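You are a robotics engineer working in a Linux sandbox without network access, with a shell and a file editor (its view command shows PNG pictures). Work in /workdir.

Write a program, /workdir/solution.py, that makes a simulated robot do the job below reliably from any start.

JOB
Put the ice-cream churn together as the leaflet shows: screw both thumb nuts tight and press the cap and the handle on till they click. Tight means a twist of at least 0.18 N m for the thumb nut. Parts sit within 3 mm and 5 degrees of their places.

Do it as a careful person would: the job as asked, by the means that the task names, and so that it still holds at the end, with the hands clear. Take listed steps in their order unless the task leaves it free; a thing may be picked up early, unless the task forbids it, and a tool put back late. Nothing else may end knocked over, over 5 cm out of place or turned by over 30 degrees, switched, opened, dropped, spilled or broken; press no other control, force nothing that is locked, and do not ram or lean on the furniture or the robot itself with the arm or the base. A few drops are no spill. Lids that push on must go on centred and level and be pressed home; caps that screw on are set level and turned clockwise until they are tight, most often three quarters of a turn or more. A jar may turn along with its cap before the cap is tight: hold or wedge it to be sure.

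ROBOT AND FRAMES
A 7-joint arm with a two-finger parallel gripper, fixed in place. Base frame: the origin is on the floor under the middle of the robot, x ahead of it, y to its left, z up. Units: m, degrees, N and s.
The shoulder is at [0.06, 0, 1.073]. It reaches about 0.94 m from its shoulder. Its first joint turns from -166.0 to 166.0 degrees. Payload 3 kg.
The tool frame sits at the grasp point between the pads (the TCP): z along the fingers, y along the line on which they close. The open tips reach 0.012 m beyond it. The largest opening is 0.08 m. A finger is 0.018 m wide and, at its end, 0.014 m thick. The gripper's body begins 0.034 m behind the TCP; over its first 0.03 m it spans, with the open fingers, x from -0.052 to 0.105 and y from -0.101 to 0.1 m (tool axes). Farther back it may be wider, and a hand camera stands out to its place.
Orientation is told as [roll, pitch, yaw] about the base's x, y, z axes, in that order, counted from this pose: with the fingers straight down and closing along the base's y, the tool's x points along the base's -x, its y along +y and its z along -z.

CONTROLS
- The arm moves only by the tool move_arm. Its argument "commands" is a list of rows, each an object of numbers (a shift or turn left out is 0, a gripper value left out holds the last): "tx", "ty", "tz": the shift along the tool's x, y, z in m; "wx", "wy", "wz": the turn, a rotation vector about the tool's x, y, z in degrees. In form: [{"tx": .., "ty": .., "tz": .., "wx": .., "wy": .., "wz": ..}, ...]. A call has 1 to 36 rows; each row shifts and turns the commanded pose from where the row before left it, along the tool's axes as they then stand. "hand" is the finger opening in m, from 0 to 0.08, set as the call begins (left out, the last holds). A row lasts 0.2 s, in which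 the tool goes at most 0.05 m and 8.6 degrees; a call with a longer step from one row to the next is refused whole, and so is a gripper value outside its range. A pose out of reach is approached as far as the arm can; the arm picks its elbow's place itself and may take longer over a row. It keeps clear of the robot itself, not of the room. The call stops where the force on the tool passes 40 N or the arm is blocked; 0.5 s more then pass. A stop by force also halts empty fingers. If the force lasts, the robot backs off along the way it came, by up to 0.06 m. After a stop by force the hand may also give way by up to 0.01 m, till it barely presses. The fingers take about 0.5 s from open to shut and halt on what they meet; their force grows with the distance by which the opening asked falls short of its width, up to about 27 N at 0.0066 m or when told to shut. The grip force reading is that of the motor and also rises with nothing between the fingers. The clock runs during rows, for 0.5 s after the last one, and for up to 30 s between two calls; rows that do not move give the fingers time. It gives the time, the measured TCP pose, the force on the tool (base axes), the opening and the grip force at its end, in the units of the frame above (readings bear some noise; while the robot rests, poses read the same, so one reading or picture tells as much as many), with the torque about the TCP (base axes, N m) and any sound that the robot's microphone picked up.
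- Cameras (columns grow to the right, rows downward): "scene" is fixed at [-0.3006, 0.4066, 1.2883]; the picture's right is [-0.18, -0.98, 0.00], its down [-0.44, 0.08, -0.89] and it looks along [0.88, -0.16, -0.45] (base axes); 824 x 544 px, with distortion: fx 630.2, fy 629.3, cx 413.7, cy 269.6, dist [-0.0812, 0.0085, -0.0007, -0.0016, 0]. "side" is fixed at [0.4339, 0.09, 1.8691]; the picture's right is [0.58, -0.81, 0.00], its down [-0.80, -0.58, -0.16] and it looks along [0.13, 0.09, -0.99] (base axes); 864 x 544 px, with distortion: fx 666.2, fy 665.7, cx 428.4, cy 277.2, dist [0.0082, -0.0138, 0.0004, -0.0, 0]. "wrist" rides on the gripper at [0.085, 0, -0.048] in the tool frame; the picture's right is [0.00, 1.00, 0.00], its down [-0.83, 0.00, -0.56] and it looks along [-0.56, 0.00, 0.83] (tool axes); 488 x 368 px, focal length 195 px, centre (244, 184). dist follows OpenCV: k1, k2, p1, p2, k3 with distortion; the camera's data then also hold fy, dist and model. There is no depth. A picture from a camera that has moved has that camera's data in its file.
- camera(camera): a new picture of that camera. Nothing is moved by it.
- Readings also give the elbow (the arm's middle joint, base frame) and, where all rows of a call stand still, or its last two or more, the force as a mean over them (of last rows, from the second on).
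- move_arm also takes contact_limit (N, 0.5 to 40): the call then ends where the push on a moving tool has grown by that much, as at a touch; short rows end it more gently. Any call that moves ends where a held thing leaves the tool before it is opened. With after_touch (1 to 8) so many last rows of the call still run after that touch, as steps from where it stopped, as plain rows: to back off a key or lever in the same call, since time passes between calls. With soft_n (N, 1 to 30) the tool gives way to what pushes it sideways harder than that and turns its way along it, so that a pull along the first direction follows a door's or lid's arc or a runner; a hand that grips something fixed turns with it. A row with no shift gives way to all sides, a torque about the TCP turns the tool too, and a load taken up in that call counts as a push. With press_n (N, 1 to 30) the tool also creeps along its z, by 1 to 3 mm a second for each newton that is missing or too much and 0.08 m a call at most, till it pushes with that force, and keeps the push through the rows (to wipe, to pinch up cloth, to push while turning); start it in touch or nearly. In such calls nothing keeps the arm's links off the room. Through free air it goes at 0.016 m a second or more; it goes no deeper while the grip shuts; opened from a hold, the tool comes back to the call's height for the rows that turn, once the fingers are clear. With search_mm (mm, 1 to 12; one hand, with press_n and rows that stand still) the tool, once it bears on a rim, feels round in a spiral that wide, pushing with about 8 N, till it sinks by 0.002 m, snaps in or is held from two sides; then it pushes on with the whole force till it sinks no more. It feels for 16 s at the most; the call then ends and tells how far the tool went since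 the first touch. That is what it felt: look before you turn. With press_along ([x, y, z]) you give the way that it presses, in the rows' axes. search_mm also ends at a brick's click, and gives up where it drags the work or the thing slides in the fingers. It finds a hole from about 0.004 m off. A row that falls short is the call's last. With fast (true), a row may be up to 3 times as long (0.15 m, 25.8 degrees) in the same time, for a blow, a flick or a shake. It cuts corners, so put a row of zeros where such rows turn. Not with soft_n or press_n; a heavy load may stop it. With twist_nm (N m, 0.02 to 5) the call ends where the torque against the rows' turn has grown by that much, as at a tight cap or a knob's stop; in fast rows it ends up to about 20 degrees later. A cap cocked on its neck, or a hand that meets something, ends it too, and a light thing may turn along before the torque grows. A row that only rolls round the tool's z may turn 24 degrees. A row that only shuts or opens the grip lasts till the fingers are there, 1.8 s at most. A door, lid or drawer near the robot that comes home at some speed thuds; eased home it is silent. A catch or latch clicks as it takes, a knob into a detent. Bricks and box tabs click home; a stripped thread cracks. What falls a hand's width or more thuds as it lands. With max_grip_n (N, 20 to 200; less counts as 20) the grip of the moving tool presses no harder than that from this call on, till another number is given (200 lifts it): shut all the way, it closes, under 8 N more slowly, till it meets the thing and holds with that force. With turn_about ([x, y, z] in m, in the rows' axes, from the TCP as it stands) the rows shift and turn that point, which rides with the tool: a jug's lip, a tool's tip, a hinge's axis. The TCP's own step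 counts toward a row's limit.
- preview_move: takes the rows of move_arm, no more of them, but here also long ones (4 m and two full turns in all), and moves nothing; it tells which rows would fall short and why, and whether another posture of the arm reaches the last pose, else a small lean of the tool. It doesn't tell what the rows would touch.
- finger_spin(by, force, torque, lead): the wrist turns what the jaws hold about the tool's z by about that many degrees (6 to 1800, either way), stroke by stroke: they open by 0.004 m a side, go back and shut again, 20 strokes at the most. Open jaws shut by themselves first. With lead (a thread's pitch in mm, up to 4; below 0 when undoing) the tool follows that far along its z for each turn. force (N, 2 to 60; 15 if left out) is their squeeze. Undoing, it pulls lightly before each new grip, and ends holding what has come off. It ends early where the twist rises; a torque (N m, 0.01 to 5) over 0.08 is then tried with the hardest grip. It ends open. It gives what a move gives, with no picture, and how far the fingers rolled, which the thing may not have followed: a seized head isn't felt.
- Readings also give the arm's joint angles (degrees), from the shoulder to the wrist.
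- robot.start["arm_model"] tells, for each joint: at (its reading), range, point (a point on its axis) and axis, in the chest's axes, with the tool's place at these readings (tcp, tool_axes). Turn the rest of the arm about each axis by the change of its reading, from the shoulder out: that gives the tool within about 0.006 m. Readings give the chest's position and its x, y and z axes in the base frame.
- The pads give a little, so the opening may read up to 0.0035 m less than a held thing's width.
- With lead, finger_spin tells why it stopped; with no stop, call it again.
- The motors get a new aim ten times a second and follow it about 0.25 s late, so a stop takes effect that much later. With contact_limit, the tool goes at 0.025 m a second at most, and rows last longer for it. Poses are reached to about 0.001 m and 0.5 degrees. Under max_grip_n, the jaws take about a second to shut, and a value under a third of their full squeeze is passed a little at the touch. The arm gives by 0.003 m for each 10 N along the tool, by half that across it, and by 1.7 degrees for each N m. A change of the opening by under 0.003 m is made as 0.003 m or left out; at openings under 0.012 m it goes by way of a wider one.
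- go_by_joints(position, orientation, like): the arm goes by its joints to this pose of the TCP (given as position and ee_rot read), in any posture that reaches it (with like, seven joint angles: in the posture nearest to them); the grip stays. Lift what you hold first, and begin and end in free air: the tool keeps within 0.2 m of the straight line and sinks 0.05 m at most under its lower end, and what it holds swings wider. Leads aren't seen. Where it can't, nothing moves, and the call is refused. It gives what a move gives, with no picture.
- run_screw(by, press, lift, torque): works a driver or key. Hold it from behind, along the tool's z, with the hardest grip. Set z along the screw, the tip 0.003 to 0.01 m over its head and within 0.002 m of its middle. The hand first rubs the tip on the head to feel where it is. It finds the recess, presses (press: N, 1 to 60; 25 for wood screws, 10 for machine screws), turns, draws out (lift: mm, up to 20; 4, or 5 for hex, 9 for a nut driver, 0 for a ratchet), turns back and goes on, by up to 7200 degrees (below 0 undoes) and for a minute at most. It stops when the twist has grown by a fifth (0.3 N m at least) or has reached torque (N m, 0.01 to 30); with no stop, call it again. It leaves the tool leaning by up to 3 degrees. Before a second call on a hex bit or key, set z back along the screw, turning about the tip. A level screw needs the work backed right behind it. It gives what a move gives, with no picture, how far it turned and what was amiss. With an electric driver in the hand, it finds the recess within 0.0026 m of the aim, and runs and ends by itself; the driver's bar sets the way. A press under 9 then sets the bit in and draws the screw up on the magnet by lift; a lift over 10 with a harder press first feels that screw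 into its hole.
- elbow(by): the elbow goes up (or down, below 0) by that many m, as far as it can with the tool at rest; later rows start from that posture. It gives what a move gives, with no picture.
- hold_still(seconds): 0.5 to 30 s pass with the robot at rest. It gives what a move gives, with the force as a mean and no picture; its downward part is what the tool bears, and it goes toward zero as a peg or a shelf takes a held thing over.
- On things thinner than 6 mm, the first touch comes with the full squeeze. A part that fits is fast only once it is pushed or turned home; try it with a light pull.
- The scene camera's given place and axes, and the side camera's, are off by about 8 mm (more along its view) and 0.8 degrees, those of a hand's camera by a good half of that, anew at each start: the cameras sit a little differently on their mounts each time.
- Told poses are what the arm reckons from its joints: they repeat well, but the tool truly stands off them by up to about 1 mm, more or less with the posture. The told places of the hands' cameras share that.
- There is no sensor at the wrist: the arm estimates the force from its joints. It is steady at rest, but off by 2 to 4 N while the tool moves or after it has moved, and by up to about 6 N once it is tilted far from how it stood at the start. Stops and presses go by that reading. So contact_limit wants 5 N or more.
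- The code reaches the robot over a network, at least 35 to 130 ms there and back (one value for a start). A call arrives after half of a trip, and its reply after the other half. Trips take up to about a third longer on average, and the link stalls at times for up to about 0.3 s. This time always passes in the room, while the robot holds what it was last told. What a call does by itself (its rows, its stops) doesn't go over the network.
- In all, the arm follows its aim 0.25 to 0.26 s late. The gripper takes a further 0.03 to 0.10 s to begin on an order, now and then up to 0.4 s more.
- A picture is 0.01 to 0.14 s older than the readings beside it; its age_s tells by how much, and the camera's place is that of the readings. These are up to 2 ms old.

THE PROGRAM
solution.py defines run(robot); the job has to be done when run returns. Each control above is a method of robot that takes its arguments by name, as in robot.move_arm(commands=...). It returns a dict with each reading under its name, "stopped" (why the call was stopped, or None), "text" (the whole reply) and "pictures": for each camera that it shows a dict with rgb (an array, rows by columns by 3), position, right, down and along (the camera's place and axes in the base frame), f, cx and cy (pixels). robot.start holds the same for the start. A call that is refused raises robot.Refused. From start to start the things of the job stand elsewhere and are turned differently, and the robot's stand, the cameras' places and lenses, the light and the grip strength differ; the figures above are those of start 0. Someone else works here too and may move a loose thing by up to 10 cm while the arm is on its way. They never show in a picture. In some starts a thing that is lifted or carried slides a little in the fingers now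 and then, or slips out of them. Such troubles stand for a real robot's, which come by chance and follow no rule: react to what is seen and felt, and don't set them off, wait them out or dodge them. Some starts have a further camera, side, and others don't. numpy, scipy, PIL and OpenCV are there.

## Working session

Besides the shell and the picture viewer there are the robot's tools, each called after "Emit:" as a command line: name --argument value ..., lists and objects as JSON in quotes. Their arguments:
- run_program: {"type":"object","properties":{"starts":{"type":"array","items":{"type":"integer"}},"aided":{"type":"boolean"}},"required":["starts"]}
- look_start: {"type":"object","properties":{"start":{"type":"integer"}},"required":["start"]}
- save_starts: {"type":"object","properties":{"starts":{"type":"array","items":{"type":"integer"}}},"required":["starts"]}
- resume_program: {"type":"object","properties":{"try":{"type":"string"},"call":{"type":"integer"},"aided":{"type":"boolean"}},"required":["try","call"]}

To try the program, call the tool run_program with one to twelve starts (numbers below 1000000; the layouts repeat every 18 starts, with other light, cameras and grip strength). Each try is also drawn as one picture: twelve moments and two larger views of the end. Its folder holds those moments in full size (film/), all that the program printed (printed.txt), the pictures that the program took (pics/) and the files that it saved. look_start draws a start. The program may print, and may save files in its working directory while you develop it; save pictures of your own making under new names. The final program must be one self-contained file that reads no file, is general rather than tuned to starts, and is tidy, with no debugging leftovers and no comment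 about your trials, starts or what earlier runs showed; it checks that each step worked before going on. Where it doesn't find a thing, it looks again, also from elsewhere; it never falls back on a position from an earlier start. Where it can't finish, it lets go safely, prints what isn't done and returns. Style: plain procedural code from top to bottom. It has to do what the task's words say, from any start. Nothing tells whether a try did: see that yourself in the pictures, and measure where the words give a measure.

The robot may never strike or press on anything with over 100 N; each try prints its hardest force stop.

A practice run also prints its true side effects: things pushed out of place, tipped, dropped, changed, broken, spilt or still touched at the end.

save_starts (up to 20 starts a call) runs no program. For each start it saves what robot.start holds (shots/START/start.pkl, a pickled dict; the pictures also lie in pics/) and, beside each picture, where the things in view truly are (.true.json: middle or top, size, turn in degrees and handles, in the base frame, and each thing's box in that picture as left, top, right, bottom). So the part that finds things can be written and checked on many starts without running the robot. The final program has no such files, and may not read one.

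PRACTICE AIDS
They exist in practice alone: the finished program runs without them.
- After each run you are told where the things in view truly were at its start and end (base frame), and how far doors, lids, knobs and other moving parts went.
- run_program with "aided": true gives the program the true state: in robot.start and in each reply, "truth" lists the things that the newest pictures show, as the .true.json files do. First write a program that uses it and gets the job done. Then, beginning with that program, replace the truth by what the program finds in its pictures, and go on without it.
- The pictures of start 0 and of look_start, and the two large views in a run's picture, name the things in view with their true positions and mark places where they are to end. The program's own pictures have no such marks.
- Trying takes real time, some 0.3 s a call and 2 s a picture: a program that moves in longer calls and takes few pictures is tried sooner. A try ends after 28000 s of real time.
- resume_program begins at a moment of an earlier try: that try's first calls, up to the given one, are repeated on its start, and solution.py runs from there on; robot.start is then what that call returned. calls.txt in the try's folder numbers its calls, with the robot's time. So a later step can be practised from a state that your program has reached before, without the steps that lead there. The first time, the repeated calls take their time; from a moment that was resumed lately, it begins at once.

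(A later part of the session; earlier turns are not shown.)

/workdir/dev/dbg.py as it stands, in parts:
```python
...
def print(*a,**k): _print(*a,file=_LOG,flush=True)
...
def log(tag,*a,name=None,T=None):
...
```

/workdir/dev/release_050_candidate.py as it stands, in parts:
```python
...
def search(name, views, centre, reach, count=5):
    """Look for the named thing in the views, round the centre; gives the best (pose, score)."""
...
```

```bash
cd /workdir; grep -n -B14 -A14 "hand was stopped" runs/050_start204/log.txt | cut -c1-210; echo ======; grep -n -B24 -A12 "hand was stopped" runs/050_start203/log.txt | cut -c1-210
```

```text
74-[499 c202 p56]   before  0.72 [ 0.2 -0.2  0. ]
75-[506 c202 p56]   shut  [-0.2 -0.2 -0.3] F[-1.3, -1.4, 0.3] w37.8  
76-[510 c202 p57]   in hand 0.39 slid 0.2 swung 0.0  w37.8 believed | err [0.2 0.3 0.5] true t1 y-141.0
77-[518 c203 p58]   in hand 0.47 slid 0.4 swung 0.3  w37.8 believed | err [-0.5  0.6  0.4] true t0 y140.0
78-[518 c203 p58]   hover tub  0.00 [0. 0. 0.] | err [ 0.1  0.8 -0.2] true t0 y-40.0
79-[532 c203 p58]   lowered  0 [-0.  -0.3  0.8] F[0.4, 0.9, -0.7] w37.8 stopped in row 31: the force on the tool changed by as much as was ask 
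80-[557 c205 p61] tub tub 0.58 [551.1 487.7 740.2] t0.0 h0 y-39.7 | err [ 0.1  0.7 -0.2] true t0 y-40.0
81-[557 c206 p61] measured bridge 0.62 [551.4 487.5 892.5] t0.2 h93 y-39.6 | err [-0.6  0.5  0.5] true t0 y140.0
82-[557 c206 p61]   off seat  bridge [ 0.3 -0.2  0.4] 0.16 0.18
83-saved bridge t= 556.8
84-[573 c207 p64] measured nut 1 0.50 [676.3 140.6 750.5] t0.9 h139 y-33.8 | err [0.2 0.6 0.5] true t0 y167.0
85-[573 c207 p64]   off seat  nut 1 [  49.7 -284.4 -153.7] 0.89 5.99
86-[573 c208 p64] plan  nut 1 0.50 [676.1 140.7 764.2] t179.1 h-41 y-71.0 -> [626.5 425.1 924.9] t180.0 h0 y-39.7 [-0.   0.  13.7] goal tilt 0
87-[580 c208 p65]   before  0.74 [-0.1  0.2  0. ]
88:[585 c208 p65]   carry:  the hand was stopped: stopped in row 15: the force on the tool changed by as much as was asked; the commanded pose now lies on the row's line, as far along as the tool got F[-0.7, -0
89:nut 1: the hand was stopped: stopped in row 15: the force on the tool changed by as much as was asked; the commanded pose now lies on the row's line, as far along as the tool got; trying again
90-[585 c208 p65] TROUBLE  F[-0.7, -0.9, 2.5] w43.6 stopped in row 15: the force on the tool changed by as much as was ask 
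91-[600 c209 p68] measured nut 1 0.51 [676.1 140.7 750.3] t0.1 h99 y-73.8 | err [0.1 0.7 0.3] true t0 y167.0
92-[620 c212 p71] tub tub 0.59 [551.2 487.7 740.2] t0.0 h0 y-39.7 | err [ 0.2  0.7 -0.2] true t0 y-40.0
93-[620 c212 p71]   off seat  nut 1 [  49.5 -284.3 -153.9] 0.11 -34.08
94-[620 c213 p71] plan  nut 1 0.30 [676.1 140.8 764. ] t179.9 h-81 y-96.1 -> [626.5 425.1 924.9] t180.0 h0 y-69.7 [-0.   0.  13.7] goal tilt 0
95-[626 c213 p72]   before  0.69 [0.1 0.2 0. ]
96-[632 c213 p72]   shut  [-0.8 -0.1  0.2] F[-0.8, -0.7, 0.6] w27.4  
97-[637 c213 p73]   in hand 0.58 slid -0.5 swung 0.0  w27.4 believed | err [ 0.4  0.7 -0.4] true t1 y167.0
98-[641 c213 p74]   in hand 0.60 slid -0.4 swung 0.0  w27.4 believed | err [-0.2  1.1  0.1] true t1 y-166.0
99-[641 c213 p74]   hover tub  0.59 [-0.3 -0.2  0. ] | err [ 0.2  0.7 -0.2] true t0 y-40.0
100-[647 c213 p74]   lowered  0 [ 0.1 -0.2  0.6] F[-1.0, 0.0, 1.5] w27.4 stopped in row 24: the force on the tool changed by as much as was ask 
101-[664 c214 p77] tub tub 0.60 [551.  487.6 740.2] t0.0 h0 y-39.8 | err [ 0.   0.6 -0.2] true t0 y-40.0
102-[664 c214 p77] measured nut 1 0.72 [626.3 424.8 911.9] t0.4 h47 y84.6 | err [-0.7  0.9  0.9] true t0 y-167.0
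103-[664 c214 p77]   off seat  nut 1 [-0.   0.1  7.7] 0.37 124.37
======
198-[1415 c361 p160]   in hand 0.45 slid 0.4 swung 0.0  w26.6 believed | err [0.5 0.4 0.4] true t91 y-67.0
199-[1425 c362 p161]   in hand 0.48 slid 2.7 swung 0.0  w26.5 believed | err [0.8 0.2 3.8] true t89 y-40.0
200-[1425 c362 p161]   SLIPPED 
201-[1427 c362 p162]   in hand 0.48 slid 0.1 swung 0.0  w26.5 believed | err [ 0.3 -0.1  0.5] true t88 y-39.0
202-[1434 c362 p162]   lowered  0 [0.1 0.3 0.9] F[-0.5, -1.5, -0.2] w26.5 stopped in row 34: the force on the tool changed by as much as was ask 
203-[1452 c364 p165] measured nut 2 0.34 [240.6 503.5 763.9] t90.9 h-135 y6.2 | err [ 0.9  0.9 -0.3] true t90 y-45.0
204-[1452 c372 p165] searched nut 2 0.35 [240.6 503.5 763.9] t90.9 h-135 y-35.6 | err [ 0.9  0.9 -0.3] true t90 y-45.0
205-[1481 c376 p168] tub tub 0.55 [454.2 349.2 739.9] t0.0 h0 y-46.6 | err [ 0.2  0.2 -0.5] true t0 y-47.0
206-[1481 c376 p168]   off seat  nut 2 [-152.    77.5 -148.2] 90.92 52.84
207-[1481 c377 p168] plan  nut 2 11.30 [230.1 497.  774.1] t136.8 h28 y57.0 -> [394.7 427.8 922.8] t130.0 h-137 y43.4 [ 2.2  0.  15.9] goal tilt 0
208-[1490 c377 p169]   before  0.55 [-0.6 -0.1  0. ]
209-[1496 c377 p169]   shut  [-0.1 -0.   0. ] F[-1.4, -2.9, 1.4] w27.0  
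210-[1501 c377 p170]   in hand 0.49 slid -1.6 swung 0.0  w27.0 believed | err [0.8 0.1 0.6] true t90 y-45.0
211-[1504 c377 p170]   carry:  the arm was stopped on its way F[6.1, -7.5, -0.9] w0.0 the held thing left the tool; the commanded pose is now the measured o ['heard: thud', 'stopped: the held thing left the too
212-nut 2: the arm was stopped on its way; trying again
213-[1504 c377 p170] TROUBLE  F[6.1, -7.5, -0.9] w0.0 the held thing left the tool; the commanded pose is now the measured o ['heard: thud', 'stopped: the held thing left the tool; the commanded pose is now the
214-[1564 c379 p185] tub tub 0.60 [454.3 349.2 739.9] t0.0 h0 y-46.5 | err [ 0.3  0.2 -0.5] true t0 y-47.0
215-[1564 c396 p185] find again nut 2 0.57 [0.57] [619.2 502.6 755.4] t177.0 h39 y-176.0 | err [ 0.5  0.8 -0.6] true t180 y165.0
216-[1600 c398 p188] measured nut 2 0.44 [619.  502.1 756.8] t179.0 h85 y-164.9 | err [-0.   0.2  0.8] true t180 y165.0
217-[1620 c402 p191] tub tub 0.56 [454.2 349.3 739.9] t0.0 h0 y-46.6 | err [ 0.2  0.3 -0.5] true t0 y-47.0
218-[1620 c402 p191]   off seat  nut 2 [ 232.1   81.8 -163.1] 179.03 -118.36
219-[1620 c402 p191] restanding 
220-[1620 c405 p191] plan  nut 2 17.10 [619.1 503.7 756.8] t154.0 h85 y-94.5 -> [229.5 503.1 766.6] t135.0 h-45 y-45.0 [ 1.5  0.  -0.7] goal tilt 110
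221-[1631 c405 p192]   before  0.57 [-0.   0.3  0. ]
222:[1636 c405 p192]   carry:  the hand was stopped: stopped in row 15: the force on the tool changed by as much as was asked; the commanded pose now lies on the row's line, as far along as the tool got F[-1.6,
223:nut 2: the hand was stopped: stopped in row 15: the force on the tool changed by as much as was asked; the commanded pose now lies on the row's line, as far along as the tool got; trying again
224-[1636 c405 p192] TROUBLE  F[-1.6, -1.5, 0.8] w44.0 stopped in row 15: the force on the tool changed by as much as was ask 
225-[1656 c408 p195] measured nut 2 0.45 [619.2 502.4 756.7] t179.2 h143 y11.4 | err [0.1 0.4 0.7] true t180 y165.0
226-[1682 c412 p198] tub tub 0.57 [454.2 349.2 739.9] t0.0 h0 y-46.5 | err [ 0.2  0.2 -0.5] true t0 y-47.0
227-[1682 c412 p198]   off seat  nut 2 [ 232.4   82.2 -163.2] 179.24 57.94
228-[1682 c412 p198] restanding 
229-[1682 c416 p198] plan  nut 2 19.20 [619.4 504.  756.7] t154.6 h84 y-97.6 -> [235.2 505.5 766.6] t135.0 h-90 y-90.0 [ 1.5  0.  -0.7] goal tilt 110
230-[1695 c416 p199]   before  0.58 [ 0. -0.  0.]
231-[1702 c416 p199]   shut  [-0.8 -1.  -1.8] F[-2.3, -1.9, 5.2] w26.7  
232-[1706 c416 p200]   in hand 0.52 slid -0.1 swung 0.0  w26.6 believed | err [ 0.  -0.1  0.2] true t180 y161.0
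233-[1713 c417 p201]   in hand 0.50 slid 4.8 swung 6.1  w26.5 believed | err [-0.5  0.6  0.1] true t111 y176.0
234-[1721 c417 p201]   lowered  0 [ 0.1 -0.1  0.2] F[0.0, -0.3, -0.4] w26.5 stopped in row 33: the force on the tool changed by as much as was ask 
235-[1743 c418 p204] measured nut 2 0.07 [236.9 503.5 759. ] t41.4 h155 y-127.5 | err [ -2.  -17.3   7. ] true t0 y-164.0
```

```bash
cd /workdir; grep -n -B10 -A6 "out of reach" runs/050_start202/log.txt | cut -c1-210; echo ======; awk '/FORCED DROP  cap/,/saved cap/' runs/050_start204/log.txt | cut -c1-210
```

```text
129-[898 c272 p98]   spun  720.00 [ 0.7 -0.7 16.9] F[-1.2, 0.1, -0.6] w42.5  ['fingers rolled: 720.0', 'strokes: 6']
130-[950 c272 p98]   spun  720.00 [ 0.2 -1.5 13.9] F[0.5, 0.8, -0.5] w42.5  ['fingers rolled: 720.0', 'strokes: 6']
131-[965 c272 p98]   spun  31.00 [ 0.6 -1.1 16. ] F[0.0, 0.1, -0.2] w42.8 the twist at the wrist rose to the torque asked for ['fingers roll
132-[982 c273 p101] tub tub 0.52 [450.7 420.4 739.9] t0.0 h0 y-50.4 | err [-0.3  0.4 -0.5] true t0 y-50.0
133-[982 c273 p101] measured nut 1 0.69 [513.3 344.9 904. ] t1.0 h44 y-49.0 | err [ 0.4 -0.   0. ] true t0 y82.0
134-[982 c273 p101]   off seat  nut 1 [0.2 0.1 0.1] 1.01 1.32
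135-saved nut 1 t= 981.5
136-[1001 c275 p104] measured nut 2 0.55 [400.3  50.6 740.4] t0.9 h69 y-6.2 | err [ 0.4 -0.3  0.4] true t0 y-72.0
137-[1001 c275 p104]   off seat  nut 2 [  12.2 -445.2 -163.5] 0.94 44.14
138-[1001 c276 p104] plan  nut 2 5.30 [402.2  53.3 754.1] t179.1 h-111 y54.3 -> [385.3 496.9 924.6] t180.0 h0 y159.6 [-3.   0.  13.7] goal tilt 0
139:[1004 c276 p104]   carry:  a pose is out of reach F[-1.4, 0.5, -0.6] w43.8  
140:nut 2: a pose is out of reach; trying again
141-[1004 c276 p104] TROUBLE  F[-1.4, 0.5, -0.6] w43.8  
142-[1024 c278 p107] measured nut 2 0.55 [400.2  50.8 740.2] t0.5 h71 y15.6 | err [ 0.3 -0.1  0.2] true t0 y-72.0
143-[1048 c281 p110] tub tub 0.56 [451.  420.5 739.9] t0.0 h0 y-50.3 | err [-0.   0.5 -0.5] true t0 y-50.0
144-[1048 c281 p110]   off seat  nut 2 [  11.8 -445.  -163.7] 0.53 65.93
145-[1048 c283 p110] plan  nut 2 3.00 [400.6  51.3 756.9] t174.5 h-136 y-138.7 -> [388.3 496.5 927.6] t175.0 h-80 y-80.3 [-0.9  0.  16.7] goal tilt 0
146-[1059 c283 p111]   before  0.75 [ 0.3 -0.1  0. ]
======
[1726 c350 p161] FORCED DROP  cap ('travel', 0.8372102894884612) [584.5 440.  990.1] t0.2 h139 y75.9
[1733 c350 p162]   carry:  it slipped out of the fingers F[-1.0, 1.2, 1.2] w0.0  
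cap: it slipped out of the fingers; trying again
[1733 c350 p162] TROUBLE  F[-1.0, 1.2, 1.2] w0.0  
[1751 c351 p165] tub tub 0.55 [551.2 487.3 740.2] t0.0 h0 y-39.6 | err [-0.8  0.3 -0.2] true t0 y-40.0
[1751 c351 p165] measured cap 0.30 [553.2 485.6 930.3] t6.6 h136 y-39.8 | err [ 99.6 271.2 188.7] true t90 y-45.0
[1751 c354 p165]   aloft cap 0.10 [479.1 533.2 923.7] t52.1 h52 y140.9 | err [ 30.2 323.5 178.9] true t90 y-45.0
[1751 c356 p165]      -> cap 0.11 [488.  535.9 924.7] t48.6 h151 y114.4 | err [ 29.5 324.  180.3] true t90 y-45.0
[1751 c356 p165]   aloft cap 0.09 [458.2 559.9 887. ] t35.6 h40 y-115.5 | err [  9. 348. 144.] true t90 y-45.0
[1751 c356 p165]      -> cap 0.05 [467.5 583.6 862.2] t129.3 h-122 y40.9 | err [ 11.1 363.  106.8] true t90 y-45.0
[1751 c356 p165]   aloft cap 0.08 [626.4 420.9 929.1] t102.3 h157 y59.5 | err [165.8 209.1 177.3] true t90 y-45.0
[1751 c359 p165]      -> cap 0.09 [620.6 430.9 925.3] t65.3 h-91 y-73.5 | err [167.4 208.1 178.8] true t90 y-45.0
[1751 c359 p165]   aloft cap 0.07 [463.8 570.4 875.3] t29.7 h57 y-70.6 | err [ 13.1 358.9 132.7] true t90 y-45.0
[1751 c360 p165]      -> cap 0.03 [463.7 575.  887.7] t113.1 h-49 y140.4 | err [ 15.8 354.1 134.3] true t90 y-45.0
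[1751 c360 p165]   aloft cap 0.06 [640.  403.7 889.7] t32.7 h79 y82.1 | err [187.9 193.3 146.8] true t90 y-45.0
[1751 c361 p165]      -> cap 0.05 [629.4 424.1 920.8] t162.4 h-56 y163.7 | err [177.8 207.  162.7] true t90 y-45.0
[1751 c361 p165]   aloft cap 0.06 [480.7 573.  840.5] t67.1 h35 y-2.8 | err [ 34.2 362.5  93.8] true t90 y-45.0
[1751 c362 p165]      -> cap 0.02 [465.4 579.4 827. ] t122.1 h-49 y111.5 | err [ 17.1 359.   72.4] true t90 y-45.0
[1751 c362 p165] searched cap 0.11 [488.  535.9 924.7] t48.6 h151 y114.4 | err [ 29.5 324.  180.3] true t90 y-45.0
[1751 c362 p165]   off seat  cap [ 1.8 -0.8 -4.5] 6.60 -0.22
[1751 c409 p165] restanding 
cap: it can't be taken where it lies; trying again
[1751 c580 p165] TROUBLE  F[-0.1, -0.3, 1.6] w79.9  
[1796 c580 p168] tub tub 0.57 [551.2 487.3 740.2] t0.0 h0 y-39.7 | err [-0.8  0.3 -0.2] true t0 y-40.0
[1796 c581 p168] measured cap 0.31 [555.1 486.7 928.1] t13.2 h172 y-42.7 | err [100.2 272.  186.4] true t90 y-45.0
[1796 c583 p168]   aloft cap 0.14 [625.  417.5 925.2] t80.9 h108 y14.3 | err [169.4 210.5 176.5] true t90 y-45.0
[1796 c585 p168]      -> cap 0.12 [620.5 421.1 921.4] t32.1 h71 y86.0 | err [169.  210.4 178.6] true t90 y-45.0
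[1796 c585 p168]   aloft cap 0.10 [480.4 533.2 922.4] t47.7 h51 y170.0 | err [ 31.3 323.1 178.1] true t90 y-45.0
[1796 c587 p168]      -> cap 0.11 [477.1 539.4 935.1] t122.1 h-45 y69.9 | err [ 29.2 319.4 180.6] true t90 y-45.0
[1796 c587 p168]   aloft cap 0.10 [459.4 566.7 904.5] t158.9 h-65 y26.6 | err [  7.7 348.9 146.6] true t90 y-45.0
[1796 c588 p168]      -> cap 0.14 [465.6 554.1 916.7] t113.7 h-20 y-163.1 | err [ 19.9 336.4 163.2] true t90 y-45.0
[1796 c588 p168]   aloft cap 0.09 [649.7 447.4 830.6] t51.6 h-155 y-61.8 | err [190.7 229.6  85.8] true t90 y-45.0
[1796 c588 p168]      -> cap 0.04 [632.4 471.3 879.1] t81.5 h-16 y36.4 | err [187.5 253.9 130.4] true t90 y-45.0
[1796 c588 p168]   aloft cap 0.08 [656.  443.5 820.4] t113.8 h162 y-114.9 | err [195.6 230.9  66.9] true t90 y-45.0
[1796 c589 p168]      -> cap 0.04 [631.8 480.9 901. ] t81.9 h-15 y-87.5 | err [186.9 263.7 152.1] true t90 y-45.0
[1796 c589 p168]   aloft cap 0.08 [461.1 584.8 888. ] t97.1 h-78 y43.4 | err [  9.8 361.6 136.9] true t90 y-45.0
[1796 c590 p168]      -> cap 0.04 [474.5 569.7 891.2] t95.7 h153 y56.0 | err [ 14.  358.6 140.3] true t90 y-45.0
[1796 c590 p168] searched cap 0.14 [465.6 554.1 916.7] t113.7 h-20 y-163.1 | err [ 19.9 336.4 163.2] true t90 y-45.0
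[1796 c590 p168]   off seat  cap [ 2.4 -0.  -6.8] 13.22 -3.05
[1796 c631 p168] restanding 
cap: it can't be taken where it lies; trying again
[1796 c796 p168] TROUBLE  F[-0.9, 0.1, 0.4] w79.9  
[1840 c796 p171] tub tub 0.56 [551.2 487.2 740.2] t0.0 h0 y-39.7 | err [-0.8  0.2 -0.2] true t0 y-40.0
[1840 c797 p171] measured cap 0.36 [561.1 485.9 921.2] t30.0 h168 y-55.1 | err [103.9 271.8 178.6] true t90 y-45.0
[1840 c799 p171]   aloft cap 0.15 [619.1 419.3 930.1] t107.7 h76 y-23.7 | err [168.1 212.2 177.4] true t90 y-45.0
[1840 c801 p171]      -> cap 0.10 [628.2 426.9 931.4] t120.9 h177 y40.1 | err [167.9 212.3 177. ] true t90 y-45.0
[1840 c801 p171]   aloft cap 0.11 [460.2 565.9 898.1] t169.4 h110 y46.8 | err [  6.7 352.4 139.8] true t90 y-45.0
[1840 c802 p171]      -> cap 0.04 [459.5 561.4 887.2] t66.9 h45 y85.3 | err [ 12.  352.  140.5] true t90 y-45.0
[1840 c802 p171]   aloft cap 0.10 [647.8 440.9 827. ] t169.6 h156 y77.8 | err [193.4 226.5  68.7] true t90 y-45.0
[1840 c803 p171]      -> cap 0.03 [647.1 460.  876. ] t111.4 h135 y9.9 | err [188.5 250.5 122.8] true t90 y-45.0
[1840 c803 p171]   aloft cap 0.10 [476.  533.3 925. ] t56.4 h68 y150.2 | err [ 25.7 324.9 179.7] true t90 y-45.0
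[1840 c805 p171]      -> cap 0.13 [475.  534.7 925. ] t39.2 h51 y33.6 | err [ 25.4 323.9 181.6] true t90 y-45.0
[1840 c805 p171]   aloft cap 0.08 [643.7 453.9 829.2] t52.1 h-102 y-55.4 | err [189.3 232.3  84.4] true t90 y-45.0
[1840 c806 p171]      -> cap 0.04 [632.7 475.3 883.4] t82.2 h-14 y-66.5 | err [187.8 258.2 134.6] true t90 y-45.0
[1840 c806 p171]   aloft cap 0.07 [467.3 565.5 913.2] t159.4 h159 y100.7 | err [ 11.5 351.6 155.3] true t90 y-45.0
[1840 c807 p171]      -> cap 0.14 [467.  556.7 914.9] t101.2 h-34 y172.2 | err [ 20.8 337.  163.2] true t90 y-45.0
[1840 c807 p171] searched cap 0.14 [467.  556.7 914.9] t101.2 h-34 y172.2 | err [ 20.8 337.  163.2] true t90 y-45.0
[1840 c807 p171]   off seat  cap [  6.1  -0.2 -14.6] 30.02 -15.39
[1840 c827 p171] restanding 
cap: it can't be taken where it lies; trying again
[1840 c919 p171] TROUBLE  F[-1.0, -1.8, -0.5] w79.9  
[1885 c920 p174] tub tub 0.56 [551.2 487.3 740.2] t0.0 h0 y-39.7 | err [-0.8  0.3 -0.2] true t0 y-40.0
[1885 c923 p174] measured cap 0.01 [555.1 487.3 926.4] t105.9 h-37 y122.2 | err [108.6 267.4 174. ] true t90 y-45.0
[1885 c925 p174]   aloft cap 0.13 [622.6 420.8 929.2] t108.0 h113 y16.1 | err [166.4 213.2 176.6] true t90 y-45.0
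[1885 c927 p174]      -> cap 0.12 [627.3 437.  932.1] t108.9 h-132 y114.6 | err [168.9 216.1 179.3] true t90 y-45.0
[1885 c927 p174]   aloft cap 0.12 [455.1 559.  907.7] t154.4 h27 y20.9 | err [  5.4 345.7 150.1] true t90 y-45.0
[1885 c928 p174]      -> cap 0.04 [464.1 575.  904.3] t132.2 h-59 y64.1 | err [ 14.4 354.6 148.5] true t90 y-45.0
[1885 c928 p174]   aloft cap 0.09 [648.4 440.8 828.9] t109.8 h153 y44.3 | err [188.3 229.4  76. ] true t90 y-45.0
[1885 c929 p174]      -> cap 0.04 [633.2 472.7 877.7] t82.0 h-17 y-5.8 | err [188.3 255.2 128.8] true t90 y-45.0
[1885 c929 p174]   aloft cap 0.09 [488.1 551.2 928.9] t115.8 h-94 y179.5 | err [ 34.5 328.6 175.2] true t90 y-45.0
[1885 c931 p174]      -> cap 0.11 [484.9 544.4 934.3] t149.2 h-50 y135.2 | err [ 34.7 326.1 177. ] true t90 y-45.0
[1885 c931 p174]   aloft cap 0.09 [647.7 444.  847.5] t131.5 h158 y-178.5 | err [188.8 231.4  91.9] true t90 y-45.0
[1885 c932 p174]      -> cap 0.04 [632.7 476.7 889.4] t82.1 h-17 y23.8 | err [187.8 259.3 140.5] true t90 y-45.0
[1885 c932 p174]   aloft cap 0.08 [632.  448.1 768.8] t122.7 h-25 y32.7 | err [185.5 230.   14.2] true t90 y-45.0
[1885 c932 p174]      -> cap 0.13 [642.2 444.4 753. ] t95.8 h171 y-68.6 | err [180.9 230.8   2.1] true t90 y-45.0
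[1885 c932 p174] searched cap 0.13 [642.2 444.4 753. ] t95.8 h171 y-68.6 | err [180.9 230.8   2.1] true t90 y-45.0
[1952 c933 p189] tub tub 0.61 [551.2 487.4 740.2] t0.0 h0 y-39.6 | err [-0.8  0.4 -0.2] true t0 y-40.0
[1952 c942 p189] find again cap 0.47 [0.47] [446.8 209.4 749.9] t91.9 h45 y-70.1 | err [-0.2  0.5 -0.4] true t90 y-45.0
[1976 c944 p192] measured cap 0.40 [446.7 209.8 750.8] t90.6 h45 y-45.0 | err [-0.3  0.8  0.7] true t90 y-45.0
[1996 c947 p195] tub tub 0.51 [551.2 487.3 740.2] t0.0 h0 y-39.6 | err [-0.8  0.3 -0.2] true t0 y-40.0
[1996 c947 p195] measured bush 0.65 [550.6 487.  894.9] t1.0 h35 y-38.3 | err [-0.3  0.1  1.4] true t0 y-18.0
[1996 c947 p195]   off seat  cap [ -98.2 -271.4 -192.5] 90.62 -5.40
[1996 c948 p195] plan  cap 9.50 [457.4 220.6 757. ] t149.4 h-135 y-134.8 -> [553.1 481.3 949.8] t120.0 h110 y-69.6 [ 9.9  0.  13. ] goal tilt 0
[2007 c949 p196]   before  0.64 [0.1 0.3 0. ]
[2013 c949 p196]   shut  [-0.4 -0.  -0.3] F[0.4, -0.8, 0.8] w18.7  
[2017 c949 p197]   in hand 0.65 slid -0.5 swung 0.0  w18.7 believed | err [0.3 0.3 0.8] true t90 y-44.0
[2025 c949 p198]   in hand 0.60 slid -0.2 swung 0.0  w18.7 believed | err [-0.4  0.2 -0.2] true t1 y-12.0
[2025 c949 p198]   hover tub  0.66 [-0.4 -1.1  0. ] | err [-0.8  0.3 -0.2] true t0 y-40.0
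[2030 c949 p198]   lowered  0 [ 0.2 -0.2  0.8] F[-0.3, -1.5, 2.2] w18.7 stopped in row 24: the force on the tool changed by as much as was ask 
[2033 c949 p198]   pressed  10 [ 0.   0.4 -1. ] F[-0.3, -1.7, 9.8] w18.7  ['heard: snap']
[2054 c950 p201] tub tub 0.59 [551.1 487.2 740.2] t0.0 h0 y-39.7 | err [-0.9  0.2 -0.2] true t0 y-40.0
[2054 c950 p201] measured cap 0.62 [550.6 487.6 934.9] t1.6 h26 y130.1 | err [-0.2  0.8  0.4] true t0 y-12.0
[2054 c950 p201]   off seat  cap [-0.   0.8  0.2] 1.64 169.82
[2071 c951 p204] tub tub 0.59 [551.1 487.2 740.2] t0.0 h0 y-39.6 | err [-0.9  0.2 -0.2] true t0 y-40.0
[2071 c953 p204] measured crank 0.60 [550.4 487.9 916.3] t2.9 h-44 y-39.4 | err [-0.4  0.8  0.6] true t3 y-39.0
[2071 c953 p204]   crank askew  0.19
saved cap t= 2070.6
```

```bash
cd /workdir; cat src/i_look.py; grep -hE "measured cap" runs/0[345]*/log.txt | grep -E " 9[23][0-9]\.[0-9]\]" | awk '{print $6}' | sort -n | uniq -c | tr '\n' ' '
```

```text
# ---------------------------------------------------------------- finding and measuring the things

HIGH = 1.15
LOOSE = ("can", "lid", "bridge", "crank", "handle", "cap", "nut 1", "nut 2", "bush")
FITTED = []
FOUND = 0.24
SURE = 0.4

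# where the hand looks from, in the tub's frame: x, y, z, yaw from straight ahead and lean
BENCH_SPOTS = ((0.3, -0.12, 0.31, 0, 5), (0.24, -0.02, 0.31, -90, 5), (0, -0.12, 0.33, 0, 10),
               (-0.3, -0.12, 0.31, 0, 5), (-0.24, -0.02, 0.31, 90, 5))
TUB_SPOTS = ((-0.09, -0.06, 0.27, -55, -22), (0, -0.02, 0.29, -90, 0), (0.07, 0, 0.27, -60, 25),
             (0, -0.02, 0.29, -45, 0), (0, -0.02, 0.29, 0, 0), (0.09, -0.06, 0.27, 55, -22),
             (0, -0.02, 0.29, 45, 0), (-0.07, 0, 0.27, 60, 25), (0, -0.02, 0.29, 90, 0),
             (0, -0.02, 0.29, 160, 0))
SPARE_SPOTS = ((0.35, -0.05, 0.27, 60, 0), (0.2, -0.16, 0.27, -40, 0), (0.17, 0.02, 0.29, 30, 0),
               (-0.17, 0.02, 0.29, -30, 0), (-0.15, -0.16, 0.27, 40, 0),
               (-0.35, -0.05, 0.27, -60, 0))


def glance(robot, T):
    """A list with the view from a high pose; empty where the arm can't get there."""
    joints = posture(T)
    return [snap(robot)] if joints is not None and by_joints(robot, T, joints) else []


def glances(robot, spots):
    """Views from the spots, which lie higher than anything near them."""
    tub, views = WORLD["tub"], []
    go(robot, shifted(NOW["tool"], UP * max(tub[2, 3] + 0.29 - NOW["tool"][2, 3], 0)))
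    for x, y, z, yaw, lean in spots:
        axes = hand_axes(heading(tub[:3, 1]) + yaw, lean)
        views += glance(robot, pose(axes, apply(tub, [x, y, z])))
    return views


def usual_tint(views):
    return np.median([np.median(view["tints"][view["free"]], 0) for view in views], 0)


def spot_tub(robot):
    """Find the tub roughly, starting where the scene camera points."""
    scene, shoulder = robot.start["pictures"]["scene"], ARM["point"][0] * [1, 1, 0]
    eye, along = np.array(scene["position"]), np.array(scene["along"])
    aim = eye + along * (ROOM["table"] - eye[2]) / along[2]
    go(robot, shifted(NOW["tool"], UP * (HIGH - NOW["tool"][2, 3])))
    for aside in (0, 25, -25, 50, -50):
        yaw = bearing(aim) + aside
        ahead = about(UP, yaw) @ X
        views = glance(robot, pose(hand_axes(yaw), shoulder + 0.4 * ahead + HIGH * UP))
        if views:
            ROOM.update(right=yaw - 90, tint=usual_tint(views))
            T, score = search("tub", views, shoulder + 0.6 * ahead, 0.4, 3)
            log("first look", score, T)  #D
            if score > 0.15:
                ROOM["right"] = bearing(T[:3, 3]) - 90
                return recognise("tub", T, views)[0]
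    raise Trouble("the tub was not found")


def calibrate(robot):
    """Measure the camera's mount and the tub; gives the views of the whole bench."""
    for _ in range(3):
        WORLD["tub"] = spot_tub(robot)
        wide, close = glances(robot, BENCH_SPOTS), glances(robot, TUB_SPOTS)
        views = wide + close
        ROOM["tint"] = usual_tint(views)
        matches = mount_from_features(views, matched_features(views))
        views = [mounted(view) for view in views]
        T = fit("tub", recognise("tub", WORLD["tub"], close)[0], close, freedom=UPRIGHT)[0]
        T, score = fit("tub", mount_from_tub(close, T), close, (1.5,), UPRIGHT)
        log("calibrated", matches, score, T, MOUNT["error"][:3, 3], name="tub", T=T)  #D
        if matches > 100 and score > 0.3:
            WORLD["tub"] = T
            ROOM.update(table=T[2, 3], middle=T[:3, 3], right=heading(T[:3, 0]), sharpness=score)
            return [mounted(view) for view in views]
        del WORLD["tub"]
    raise Trouble("the tub could not be measured")


def survey(robot):
    """Find the bench and everything on it."""
    views, spare = calibrate(robot), list(SPARE_SPOTS)

    def find(name, ahead, reach, count, least):
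        centre = apply(WORLD["tub"], ahead * Y)
        T, score = search(name, views, centre, reach, count)
        if score < least and spare:
            views.extend(glances(robot, spare))
            spare.clear()
            T, score = search(name, views, centre, reach, count)
        if T is None:
            raise Trouble("the %s was not found" % name)
        log("survey", score, name=name, T=T)  #D
        return T

    ROOM["bench"] = bench = find("bench", 0, 0.25, 2, 0.05)
    half = SHAPES["bench"]["high"]
    ROOM["walls"] = [(apply(bench, half * side), -bench[:3, :3] @ side) for side in (X, Y)]
    WORLD["leaflet"] = find("leaflet", 0.3, 0.15, 2, 0.05)
    for name in BOARDS:
        WORLD[name] = find(name, 0, 0.45, 2, 0.1)
    T = dasher_stand()
    guesses, best = [spun(T, yaw) for yaw in range(-90, 90, 10)], best_views(views, "dasher", T, [])
    WORLD["dasher"] = best_fit("dasher", guesses, best, [], SLIDING)[0]
    for name in LOOSE:
        WORLD[name] = find(name, 0, 0.6, 3 if SHAPES[kind_of(name)]["size"] > 0.08 else 6, FOUND)


def close_views(robot, name, count, views=()):
    """The given views and that many more of the named thing, each from a new side."""
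    views = list(views)
    for _ in range(count):
        distance = 0.04 + 0.45 * SHAPES[kind_of(name)]["size"]
        views.append(look_at(robot, middle_of(name), distance, views, name))
    return views


def find_again(robot, name):
    """Search the whole bench, and the churn's top, for a part that is not where it was."""
    views = glances(robot, BENCH_SPOTS + TUB_SPOTS)
    follow_tub(robot, views[-len(TUB_SPOTS)::2])
    finds = [search(name, views, WORLD["tub"][:3, 3], 0.6, 6)]
    if finds[0][1] < SURE:
        finds.append(search_on_churn(name, views))
    if max(score for _, score in finds) < FOUND:
        finds.append(search(name, views + glances(robot, SPARE_SPOTS), WORLD["tub"][:3, 3], 0.6, 6))
    T, score = max(finds, key=lambda find: find[1])
    log("find again", score, [round(f[1], 2) for f in finds], name=name, T=T)  #D
    if score < 0.6 * FOUND:
        MISSED.pop(name, None)
        raise Trouble("the %s was not found" % name)
    return T


def move_churn(T):
    """Set the tub's pose, and move what is in it along."""
    change = T @ inv(WORLD["tub"])
    for name in [name for name in WORLD if name not in HELD and in_churn(name)] + ["tub"]:
        WORLD[name] = change @ WORLD[name]


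def in_churn(name):
    x, y, z = apply(inv(WORLD["tub"]), middle_of(name))
    raised = z > max(0.04, SHAPES[kind_of(name)]["middle"][2] + 0.012)
    return name != "tub" and np.hypot(x, y) < 0.115 and raised


def fit_tub(views, spans=(6, 4, 2.5, 1.5, 1.5)):
    others = [(kind_of(name), WORLD[name]) for name in WORLD if name not in HELD and in_churn(name)]
    others += [(kind_of(name), NOW["tool"] @ grip) for name, grip in HELD.items()]
    return fit("tub", WORLD["tub"], views, spans, SLIDING, others)


def follow_tub(robot, views):
    """Bring the tub's pose up to date; tells whether it still stood where the views looked."""
    T, score = fit_tub(views)
    log("tub", score, name="tub", T=T)  #D
    if score > 0.6 * ROOM["sharpness"]:
        move_churn(T)
        return True
    views = glances(robot, TUB_SPOTS[::2])
    rest = {name: WORLD.pop(name) for name in list(WORLD) if name not in HELD and in_churn(name)}
    T, score = search("tub", views, WORLD["tub"][:3, 3], 0.15, 2)
    WORLD.update(rest)
    log("tub again", score, name="tub", T=T)  #D
    if score < 0.1:
        raise Trouble("the tub was not found again")
    move_churn(T)
    return False


def fit_in_churn(name, views):
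    """The (pose, score) of a part that was put into the churn."""
    kind, T, freedom = kind_of(name), WORLD[name], ANY_WAY
    if kind == "dasher":
        arm = SHAPES[kind]["middle"]
        freedom = np.array([[*np.cross(axis, arm), *axis] for axis in np.eye(3)] + [ANY_WAY[2]])
    guesses, others = [shifted(T, z * MM * UP) for z in (0, 4, 8, -4, -8)], neighbours(name, T)
    fits = [fit(kind, guess, views, (4, 2.5, 1.5, 1.5), freedom, others) for guess in guesses]
    return max(fits, key=lambda f: f[1])


def locate(name, views):
    """The (pose, score) of the part in close views; a middling fit is checked by a search."""
    aloft = in_churn(name)
    seated = aloft and norm((WORLD[name] - seat_of(name))[:2, 3]) < 6 * MM
    T, score = fit_in_churn(name, views) if seated else recognise(name, WORLD[name], views)
    log("measured", score, name=name, T=T)  #D
    if score > (FOUND if seated and name == "dasher" else SURE):
        return T, score
    other = search_on_churn(name, views) if aloft else search(name, views, middle_of(name), 0.14)
    log("searched", other[1], name=name, T=other[0])  #D
    return other if other[1] > max(score, FOUND) + 0.04 else (T, score)


def measure(robot, name):
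    """Look closely at the named part, wherever it has got to, and set its pose."""
    for _ in range(5):
        if name not in WORLD:
            WORLD[name] = find_again(robot, name)
        aim = middle_of(name)
        views = close_views(robot, name, 3)
        if (name == "tub" or in_churn(name)) and not follow_tub(robot, views):
            continue
        if name == "tub":
            return
        WORLD[name], score = locate(name, views)
        if score < FOUND:
            MISSED.setdefault(name, []).append(aim)
            del WORLD[name]
        elif norm(middle_of(name) - aim) < 0.02:
            return
    raise Trouble("the %s could not be measured" % name)
      2 0.01       1 0.23       1 0.25       1 0.27       1 0.30       2 0.31       1 0.32       1 0.36       1 0.45       1 0.46       2 0.47       1 0.48       1 0.50       2 0.51       2 0.52       2 0.56       2 0.57       2 0.58       3 0.59       1 0.61       2 0.62       1 0.63 
```

```bash
cd /workdir; for s in 201 205; do awk '/FORCED DROP  cap/,/saved cap/' runs/050_start$s/log.txt | grep -vE "aloft|   ->" | cut -c1-190; echo =====; done
```

```text
[2067 c490 p203] FORCED DROP  cap ('travel', 0.7165608686224916) [626.4 217.8 953.8] t0.3 h-142 y109.1
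[2075 c490 p204]   carry:  it slipped out of the fingers F[-0.6, 0.7, 0.0] w0.0  
cap: it slipped out of the fingers; trying again
[2075 c490 p204] TROUBLE  F[-0.6, 0.7, 0.0] w0.0  
[2090 c491 p207] tub tub 0.56 [519.  291.3 740.3] t0.0 h0 y-50.3 | err [-0.   0.3 -0.1] true t0 y-50.0
[2090 c491 p207] measured cap 0.25 [518.  287.6 927.5] t14.3 h57 y-105.8 | err [-107.9   72.4  187.7] true t0 y108.0
[2090 c498 p207] searched cap 0.09 [453.4 365.1 930.8] t99.5 h-51 y41.4 | err [-168.4  141.6  181.4] true t0 y108.0
[2090 c498 p207]   off seat  cap [-0.6 -2.  -7.6] 14.33 -55.52
[2090 c540 p207] restanding 
cap: it can't be taken where it lies; trying again
[2090 c707 p207] TROUBLE  F[0.9, -1.6, -1.8] w80.2  
[2140 c707 p210] tub tub 0.56 [518.9 291.3 740.3] t0.0 h0 y-50.3 | err [-0.1  0.3 -0.1] true t0 y-50.0
[2140 c708 p210] measured cap 0.59 [517.2 287.  918.1] t15.7 h60 y-87.5 | err [-108.7   72.   178.3] true t0 y108.0
[2140 c708 p210]   off seat  cap [ -1.4  -2.4 -17. ] 15.71 -37.14
[2140 c746 p210] restanding 
cap: it can't be taken where it lies; trying again
[2140 c904 p210] TROUBLE  F[1.1, -0.1, -1.8] w80.2  
[2185 c905 p213] tub tub 0.53 [519.  291.3 740.3] t0.0 h0 y-50.4 | err [-0.   0.3 -0.1] true t0 y-50.0
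[2185 c905 p213] measured cap 0.68 [513.7 285.9 911.5] t55.6 h38 y-85.9 | err [-107.8   73.2  168.3] true t0 y108.0
[2185 c905 p213]   off seat  cap [ -0.5  -1.2 -27. ] 55.64 -35.52
[2185 c911 p213] restanding 
cap: it can't be taken where it lies; trying again
[2185 c940 p213] TROUBLE  F[1.3, -0.2, -2.7] w80.2  
[2237 c943 p216] tub tub 0.54 [518.9 291.3 740.3] t0.0 h0 y-50.2 | err [-0.1  0.3 -0.1] true t0 y-50.0
[2237 c944 p216] measured cap 0.02 [513.5 284.4 911.4] t65.0 h39 y-78.1 | err [-107.5   72.2  167. ] true t0 y108.0
[2237 c956 p216] searched cap 0.08 [565.2 206.6 939.6] t124.0 h46 y158.9 | err [-56.9  -5.4 186.8] true t0 y108.0
[2306 c957 p231] tub tub 0.56 [519.  291.4 740.3] t0.0 h0 y-50.3 | err [-0.   0.4 -0.1] true t0 y-50.0
[2306 c969 p231] find again cap 0.41 [0.41] [626.6 217.8 740.1] t1.2 h154 y-44.0 | err [-0.6  0.8  0.6] true t0 y108.0
[2337 c971 p234] measured cap 0.47 [626.3 217.6 740.2] t0.3 h164 y61.9 | err [-0.7  0.7  0.7] true t0 y108.0
[2361 c975 p237] tub tub 0.52 [518.9 291.3 740.3] t0.0 h0 y-50.2 | err [-0.1  0.3 -0.1] true t0 y-50.0
[2361 c975 p237] measured bush 0.67 [519.1 292.1 895.1] t2.1 h-42 y124.5 | err [-0.6  0.8  1.6] true t0 y-9.0
[2361 c975 p237]   off seat  cap [ 106.6  -73.8 -194.6] 0.27 112.08
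[2361 c980 p237] restanding 
[2408 c1004 p240] tub tub 0.51 [518.8 291.5 740.3] t0.0 h0 y-50.2 | err [-0.2  0.5 -0.1] true t0 y-50.0
[2408 c1005 p240] measured bridge 0.46 [519.2 291.2 892.4] t0.6 h-147 y-50.4 | err [-0.8  0.1  0.4] true t0 y-51.0
[2408 c1007 p240] plan  cap slide 0.05 [496.8 318.1 905.4] t179.4 h33 y129.6 -> [541.8 396.  905.4] t179.4 h33 y129.6
[2432 c1008 p240]   guided  [44.4 77.  -0.3] F[-2.8, -4.1, -0.8] w37.6  
      truth: tub moved [0.519, 0.291, 0.829] -> [0.564, 0.367, 0.829]
      truth: can moved [0.52, 0.292, 0.81] -> [0.564, 0.368, 0.81]
      truth: dasher moved [0.52, 0.292, 0.851] -> [0.565, 0.368, 0.851]
      truth: lid moved [0.521, 0.291, 0.872] -> [0.565, 0.368, 0.872]
      truth: bridge moved [0.52, 0.291, 0.898] -> [0.564, 0.367, 0.898]
      truth: bush moved [0.52, 0.291, 0.904] -> [0.564, 0.368, 0.904]
      truth: crank moved [0.539, 0.269, 0.929] -> [0.583, 0.345, 0.929]
[2458 c1010 p243] measured cap 0.47 [626.4 217.5 740.9] t0.4 h74 y74.3 | err [-0.6  0.6  1.4] true t0 y108.0
[2484 c1014 p246] tub tub 0.50 [563.1 367.7 740.3] t0.0 h0 y-50.8 | err [-0.9  0.7 -0.1] true t0 y-51.0
[2484 c1015 p246] measured bush 0.58 [564.1 367.9 894.8] t0.9 h158 y129.0 | err [-0.  -0.1  1.3] true t0 y-9.0
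[2484 c1015 p246]   off seat  cap [  62.6 -150.4 -193.9] 0.37 125.13
[2484 c1015 p246] plan  cap 1.80 [626.4 217.  754.9] t175.4 h90 y-91.1 -> [564.2 367.6 948.8] t175.0 h129 y-50.8 [ 0.7  0.  14. ] goal tilt 0
[2495 c1016 p247]   before  0.64 [-0.4 -0.1  0. ]
[2502 c1016 p247]   shut  [ 0.2 -0.3 -0.3] F[1.3, 1.9, -1.9] w18.6  
[2506 c1016 p248]   in hand 0.46 slid -0.6 swung 0.0  w18.6 believed | err [-0.1  0.1  0.6] true t1 y108.0
[2515 c1016 p249]   in hand 0.46 slid -0.9 swung 0.0  w18.6 believed | err [0.1 0.1 0.1] true t0 y148.0
[2515 c1016 p249]   hover tub  0.60 [0.1 0.1 0. ] | err [-0.9  0.7 -0.1] true t0 y-51.0
[2520 c1016 p249]   lowered  0 [0.6 0.5 1.3] F[-0.1, 1.4, 1.2] w18.6 stopped in row 24: the force on the tool changed by as much as was ask 
[2523 c1016 p249]   pressed  10 [-0.2  0.2 -1.3] F[0.5, -0.5, 10.4] w18.6  ['heard: snap']
[2546 c1017 p252] tub tub 0.57 [563.1 367.8 740.3] t0.0 h0 y-50.8 | err [-0.9  0.8 -0.1] true t0 y-51.0
[2546 c1018 p252] measured cap 0.51 [564.1 368.9 935.3] t1.5 h-131 y133.2 | err [-0.   0.7  0.8] true t0 y148.0
[2546 c1018 p252]   off seat  cap [0.1 0.7 0.5] 1.55 -176.00
[2563 c1018 p255] tub tub 0.54 [562.9 367.9 740.3] t0.0 h0 y-50.9 | err [-1.1  0.9 -0.1] true t0 y-51.0
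[2563 c1019 p255] measured crank 0.55 [563.2 368.9 916.7] t3.0 h-52 y-51.2 | err [-0.9  0.4  1. ] true t3 y-51.0
[2563 c1019 p255]   crank askew  -0.33
saved cap t= 2562.7
=====
[2094 c537 p201] FORCED DROP  cap ('travel', 0.8174697264928116) [556.9 375.1 961.5] t0.2 h87 y176.8
[2101 c537 p202]   carry:  it slipped out of the fingers F[-0.4, 1.4, -1.0] w0.0  
cap: it slipped out of the fingers; trying again
[2101 c537 p202] TROUBLE  F[-0.4, 1.4, -1.0] w0.0  
[2116 c537 p205] tub tub 0.57 [477.8 424.7 739.6] t0.0 h0 y-54.1 | err [-0.2 -0.3 -0.8] true t0 y-54.0
[2116 c538 p205] measured cap 0.31 [479.  421.9 928.4] t12.1 h121 y-61.1 | err [-233.9  216.4  178.7] true t180 y-179.0
[2116 c546 p205] searched cap 0.14 [525.3 340.5 923.4] t33.0 h71 y42.2 | err [-185.1  137.9  172.5] true t180 y-179.0
[2116 c546 p205]   off seat  cap [ 0.9 -1.1 -6. ] 12.06 -7.06
[2116 c589 p205] restanding 
cap: it can't be taken where it lies; trying again
[2116 c758 p205] TROUBLE  F[-0.6, 2.0, -2.3] w80.0  
[2160 c758 p208] tub tub 0.58 [477.7 424.7 739.6] t0.0 h0 y-54.1 | err [-0.3 -0.3 -0.8] true t0 y-54.0
[2160 c759 p208] measured cap 0.32 [480.7 413.6 923.7] t44.9 h113 y-51.5 | err [-233.7  212.1  171.8] true t180 y-179.0
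[2160 c767 p208] searched cap 0.12 [532.  352.  925.9] t80.6 h-110 y166.3 | err [-182.9  137.2  169.2] true t180 y-179.0
[2160 c767 p208]   off seat  cap [  1.2  -5.4 -12.9] 44.92 2.52
[2160 c781 p208] restanding 
cap: it can't be taken where it lies; trying again
[2160 c854 p208] TROUBLE  F[0.0, 1.2, -1.0] w80.0  
[2204 c854 p211] tub tub 0.58 [477.6 424.8 739.6] t0.0 h0 y-54.1 | err [-0.4 -0.2 -0.8] true t0 y-54.0
[2204 c858 p211] measured cap 0.01 [483.5 423.3 927.6] t49.9 h170 y140.6 | err [-234.9  217.4  175. ] true t180 y-179.0
[2204 c869 p211] searched cap 0.09 [522.1 345.4 923.1] t65.2 h27 y112.6 | err [-183.1  141.9  168.7] true t180 y-179.0
[2271 c870 p226] tub tub 0.63 [477.8 424.7 739.6] t0.0 h0 y-54.0 | err [-0.2 -0.3 -0.8] true t0 y-54.0
[2271 c879 p226] find again cap 0.53 [0.53] [710.5 207.1 766.7] t175.9 h-41 y-46.3 | err [-1.  -0.3  0.2] true t180 y-179.0
[2296 c880 p229] measured cap 0.45 [711.  207.  767.5] t177.8 h121 y120.2 | err [-1.1  0.3  1. ] true t180 y-179.0
[2314 c883 p232] tub tub 0.56 [477.8 424.7 739.6] t0.0 h0 y-54.0 | err [-0.2 -0.3 -0.8] true t0 y-54.0
[2314 c884 p232] measured bush 0.69 [476.8 424.5 894. ] t2.0 h9 y122.6 | err [-0.9  0.6  0.5] true t0 y-34.0
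[2314 c884 p232]   off seat  cap [ 233.4 -217.3 -183.6] 177.79 174.26
[2314 c884 p232] restanding 
[2314 c890 p232] plan  cap 17.70 [713.6 202.7 767.4] t127.8 h121 y121.0 -> [239.3 515.2 766.2] t150.0 h45 y-135.0 [3.1 0.  3.9] goal tilt 100
[2331 c891 p233]   before  0.67 [ 0.6 -0.5  0. ]
[2338 c891 p233]   shut  [-0.2  0.1  0.1] F[-1.8, 0.7, -0.8] w18.6  
[2342 c891 p234]   in hand 0.61 slid -5.1 swung 0.0  w18.6 believed | err [-0.9  0.7  0.7] true t180 y-179.0
[2354 c893 p235]   in hand 0.55 slid -0.8 swung 0.0  w18.6 believed | err [-0.7 -1.4 -1.3] true t98 y-50.0
[2361 c893 p235]   lowered  0 [ 0.4  0.3 -0.6] F[-1.3, 1.0, -1.7] w18.6 stopped in row 33: the force on the tool changed by as much as was ask 
[2381 c894 p238] measured cap 0.45 [238.4 514.3 760.3] t91.4 h45 y-45.8 | err [-0.5  0.2  0.1] true t90 y-45.0
[2401 c898 p241] tub tub 0.55 [477.7 424.8 739.6] t0.0 h0 y-54.1 | err [-0.3 -0.2 -0.8] true t0 y-54.0
[2401 c898 p241] measured bush 0.70 [476.8 424.4 894.4] t1.6 h25 y123.0 | err [-0.9  0.6  0.9] true t0 y-34.0
[2401 c898 p241]   off seat  cap [-232.9   95.6 -182.5] 91.43 8.30
[2401 c900 p241] plan  cap 8.80 [249.2 525.  766.3] t148.6 h-135 y-135.1 -> [483.1 422.1 949.2] t120.0 h156 y-24.1 [ 9.9  0.  13. ] goal tilt 0
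[2411 c900 p242]   before  0.63 [ 0.5 -0.1  0. ]
[2418 c900 p242]   shut  [-0.3 -0.7  0.3] F[0.3, 2.7, -1.0] w18.6  
[2422 c900 p243]   in hand 0.59 slid -1.8 swung 0.0  w18.6 believed | err [-0.9 -0.7 -0.5] true t90 y-44.0
[2433 c901 p244]   in hand 0.61 slid -0.5 swung 0.0  w18.6 believed | err [-0.3  0.5 -0.2] true t2 y98.0
[2433 c901 p244]   hover tub  0.72 [0.2 0.4 0. ] | err [-0.3 -0.2 -0.8] true t0 y-54.0
[2438 c901 p244]   lowered  0 [ 0.2 -0.1  1. ] F[-1.8, 1.8, 0.5] w18.6 stopped in row 23: the force on the tool changed by as much as was ask 
[2441 c901 p244]   pressed  10 [ 0.1  0.7 -1.4] F[-0.2, 0.1, 9.9] w18.6  ['heard: snap']
[2460 c902 p247] tub tub 0.61 [477.8 424.9 739.6] t0.0 h0 y-53.8 | err [-0.2 -0.1 -0.8] true t0 y-54.0
[2460 c903 p247] measured cap 0.63 [477.6 426.1 934.5] t2.0 h40 y-146.0 | err [-1.2  0.2  0. ] true t1 y99.0
[2460 c903 p247]   off seat  cap [0.4 1.5 0.4] 2.02 -92.13
[2476 c904 p250] tub tub 0.60 [477.7 424.8 739.6] t0.0 h0 y-54.0 | err [-0.3 -0.2 -0.8] true t0 y-54.0
[2476 c905 p250] measured crank 0.60 [477.2 426.3 916.3] t3.0 h-46 y-53.3 | err [-0.7  0.2  0.6] true t3 y-53.0
[2476 c905 p250]   crank askew  0.69
saved cap t= 2476.0
=====
```

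```bash
cd /workdir; python3 - <<'E'
import re,glob,collections
d=collections.defaultdict(list)
for f in glob.glob('runs/0[345]*/log.txt'):
    for l in open(f):
        m=re.search(r'off seat  (\w+(?: \d)?) \[\s*(\S+)\s+(\S+)\s+(\S+?)\s*\] (\S+)',l)
        if m:
            x,y,z=map(float,m.group(2,3,4))
            if abs(x)<6 and abs(y)<6 and -30<z<2: d[m.group(1)].append(z)
for k,v in d.items(): print(k,len(v),sorted(v)[:14])
E
grep -n "MISSED" src/*.py
```

```text
can 28 [0.0, 0.0, -0.0, 0.1, 0.1, 0.1, 0.1, 0.2, 0.2, 0.2, 0.2, 0.2, 0.2, 0.2]
dasher 27 [-0.2, -0.1, -0.1, -0.0, 0.0, 0.0, 0.1, 0.1, 0.1, 0.1, 0.2, 0.2, 0.2, 0.2]
lid 24 [-0.3, -0.3, -0.2, -0.2, -0.1, -0.1, -0.1, -0.0, -0.0, 0.0, 0.0, 0.1, 0.1, 0.1]
bridge 25 [-0.3, -0.2, -0.1, -0.0, 0.0, 0.1, 0.1, 0.1, 0.1, 0.2, 0.2, 0.2, 0.2, 0.2]
nut 1 22 [-0.1, -0.0, -0.0, 0.0, 0.0, 0.0, 0.1, 0.1, 0.1, 0.1, 0.1, 0.2, 0.2, 0.3]
nut 2 21 [-0.2, -0.0, 0.1, 0.1, 0.1, 0.1, 0.1, 0.2, 0.2, 0.2, 0.2, 0.2, 0.3, 0.3]
bush 21 [0.4, 0.5, 0.6, 0.6, 0.6, 0.6, 0.6, 0.7, 0.7, 0.7, 0.7, 0.8, 0.8, 0.8]
crank 20 [0.6, 0.6, 0.7, 0.7, 0.7, 0.8, 0.9, 0.9, 1.0, 1.0, 1.0, 1.0, 1.1, 1.1]
cap 32 [-27.0, -17.0, -12.9, -7.6, -6.8, -6.0, -4.5, 0.1, 0.2, 0.2, 0.3, 0.3, 0.4, 0.4]
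handle 34 [-1.0, -0.6, -0.4, -0.3, -0.3, -0.2, -0.1, -0.1, 0.1, 0.1, 0.1, 0.2, 0.2, 0.2]
src/g_find.py:6:MISSED = {}
src/g_find.py:294:    return cdist(spots, [(0, 0, 0), *MISSED.get(name, [])]).min(1) > 0.025
src/g_find.py:356:    kind, dice = kind_of(name), np.random.default_rng(len(MISSED.get(name, [])))
src/i_look.py:133:        MISSED.pop(name, None)
src/i_look.py:212:            MISSED.setdefault(name, []).append(aim)
src/j_steps.py:71:    MISSED.pop(name, None)
```

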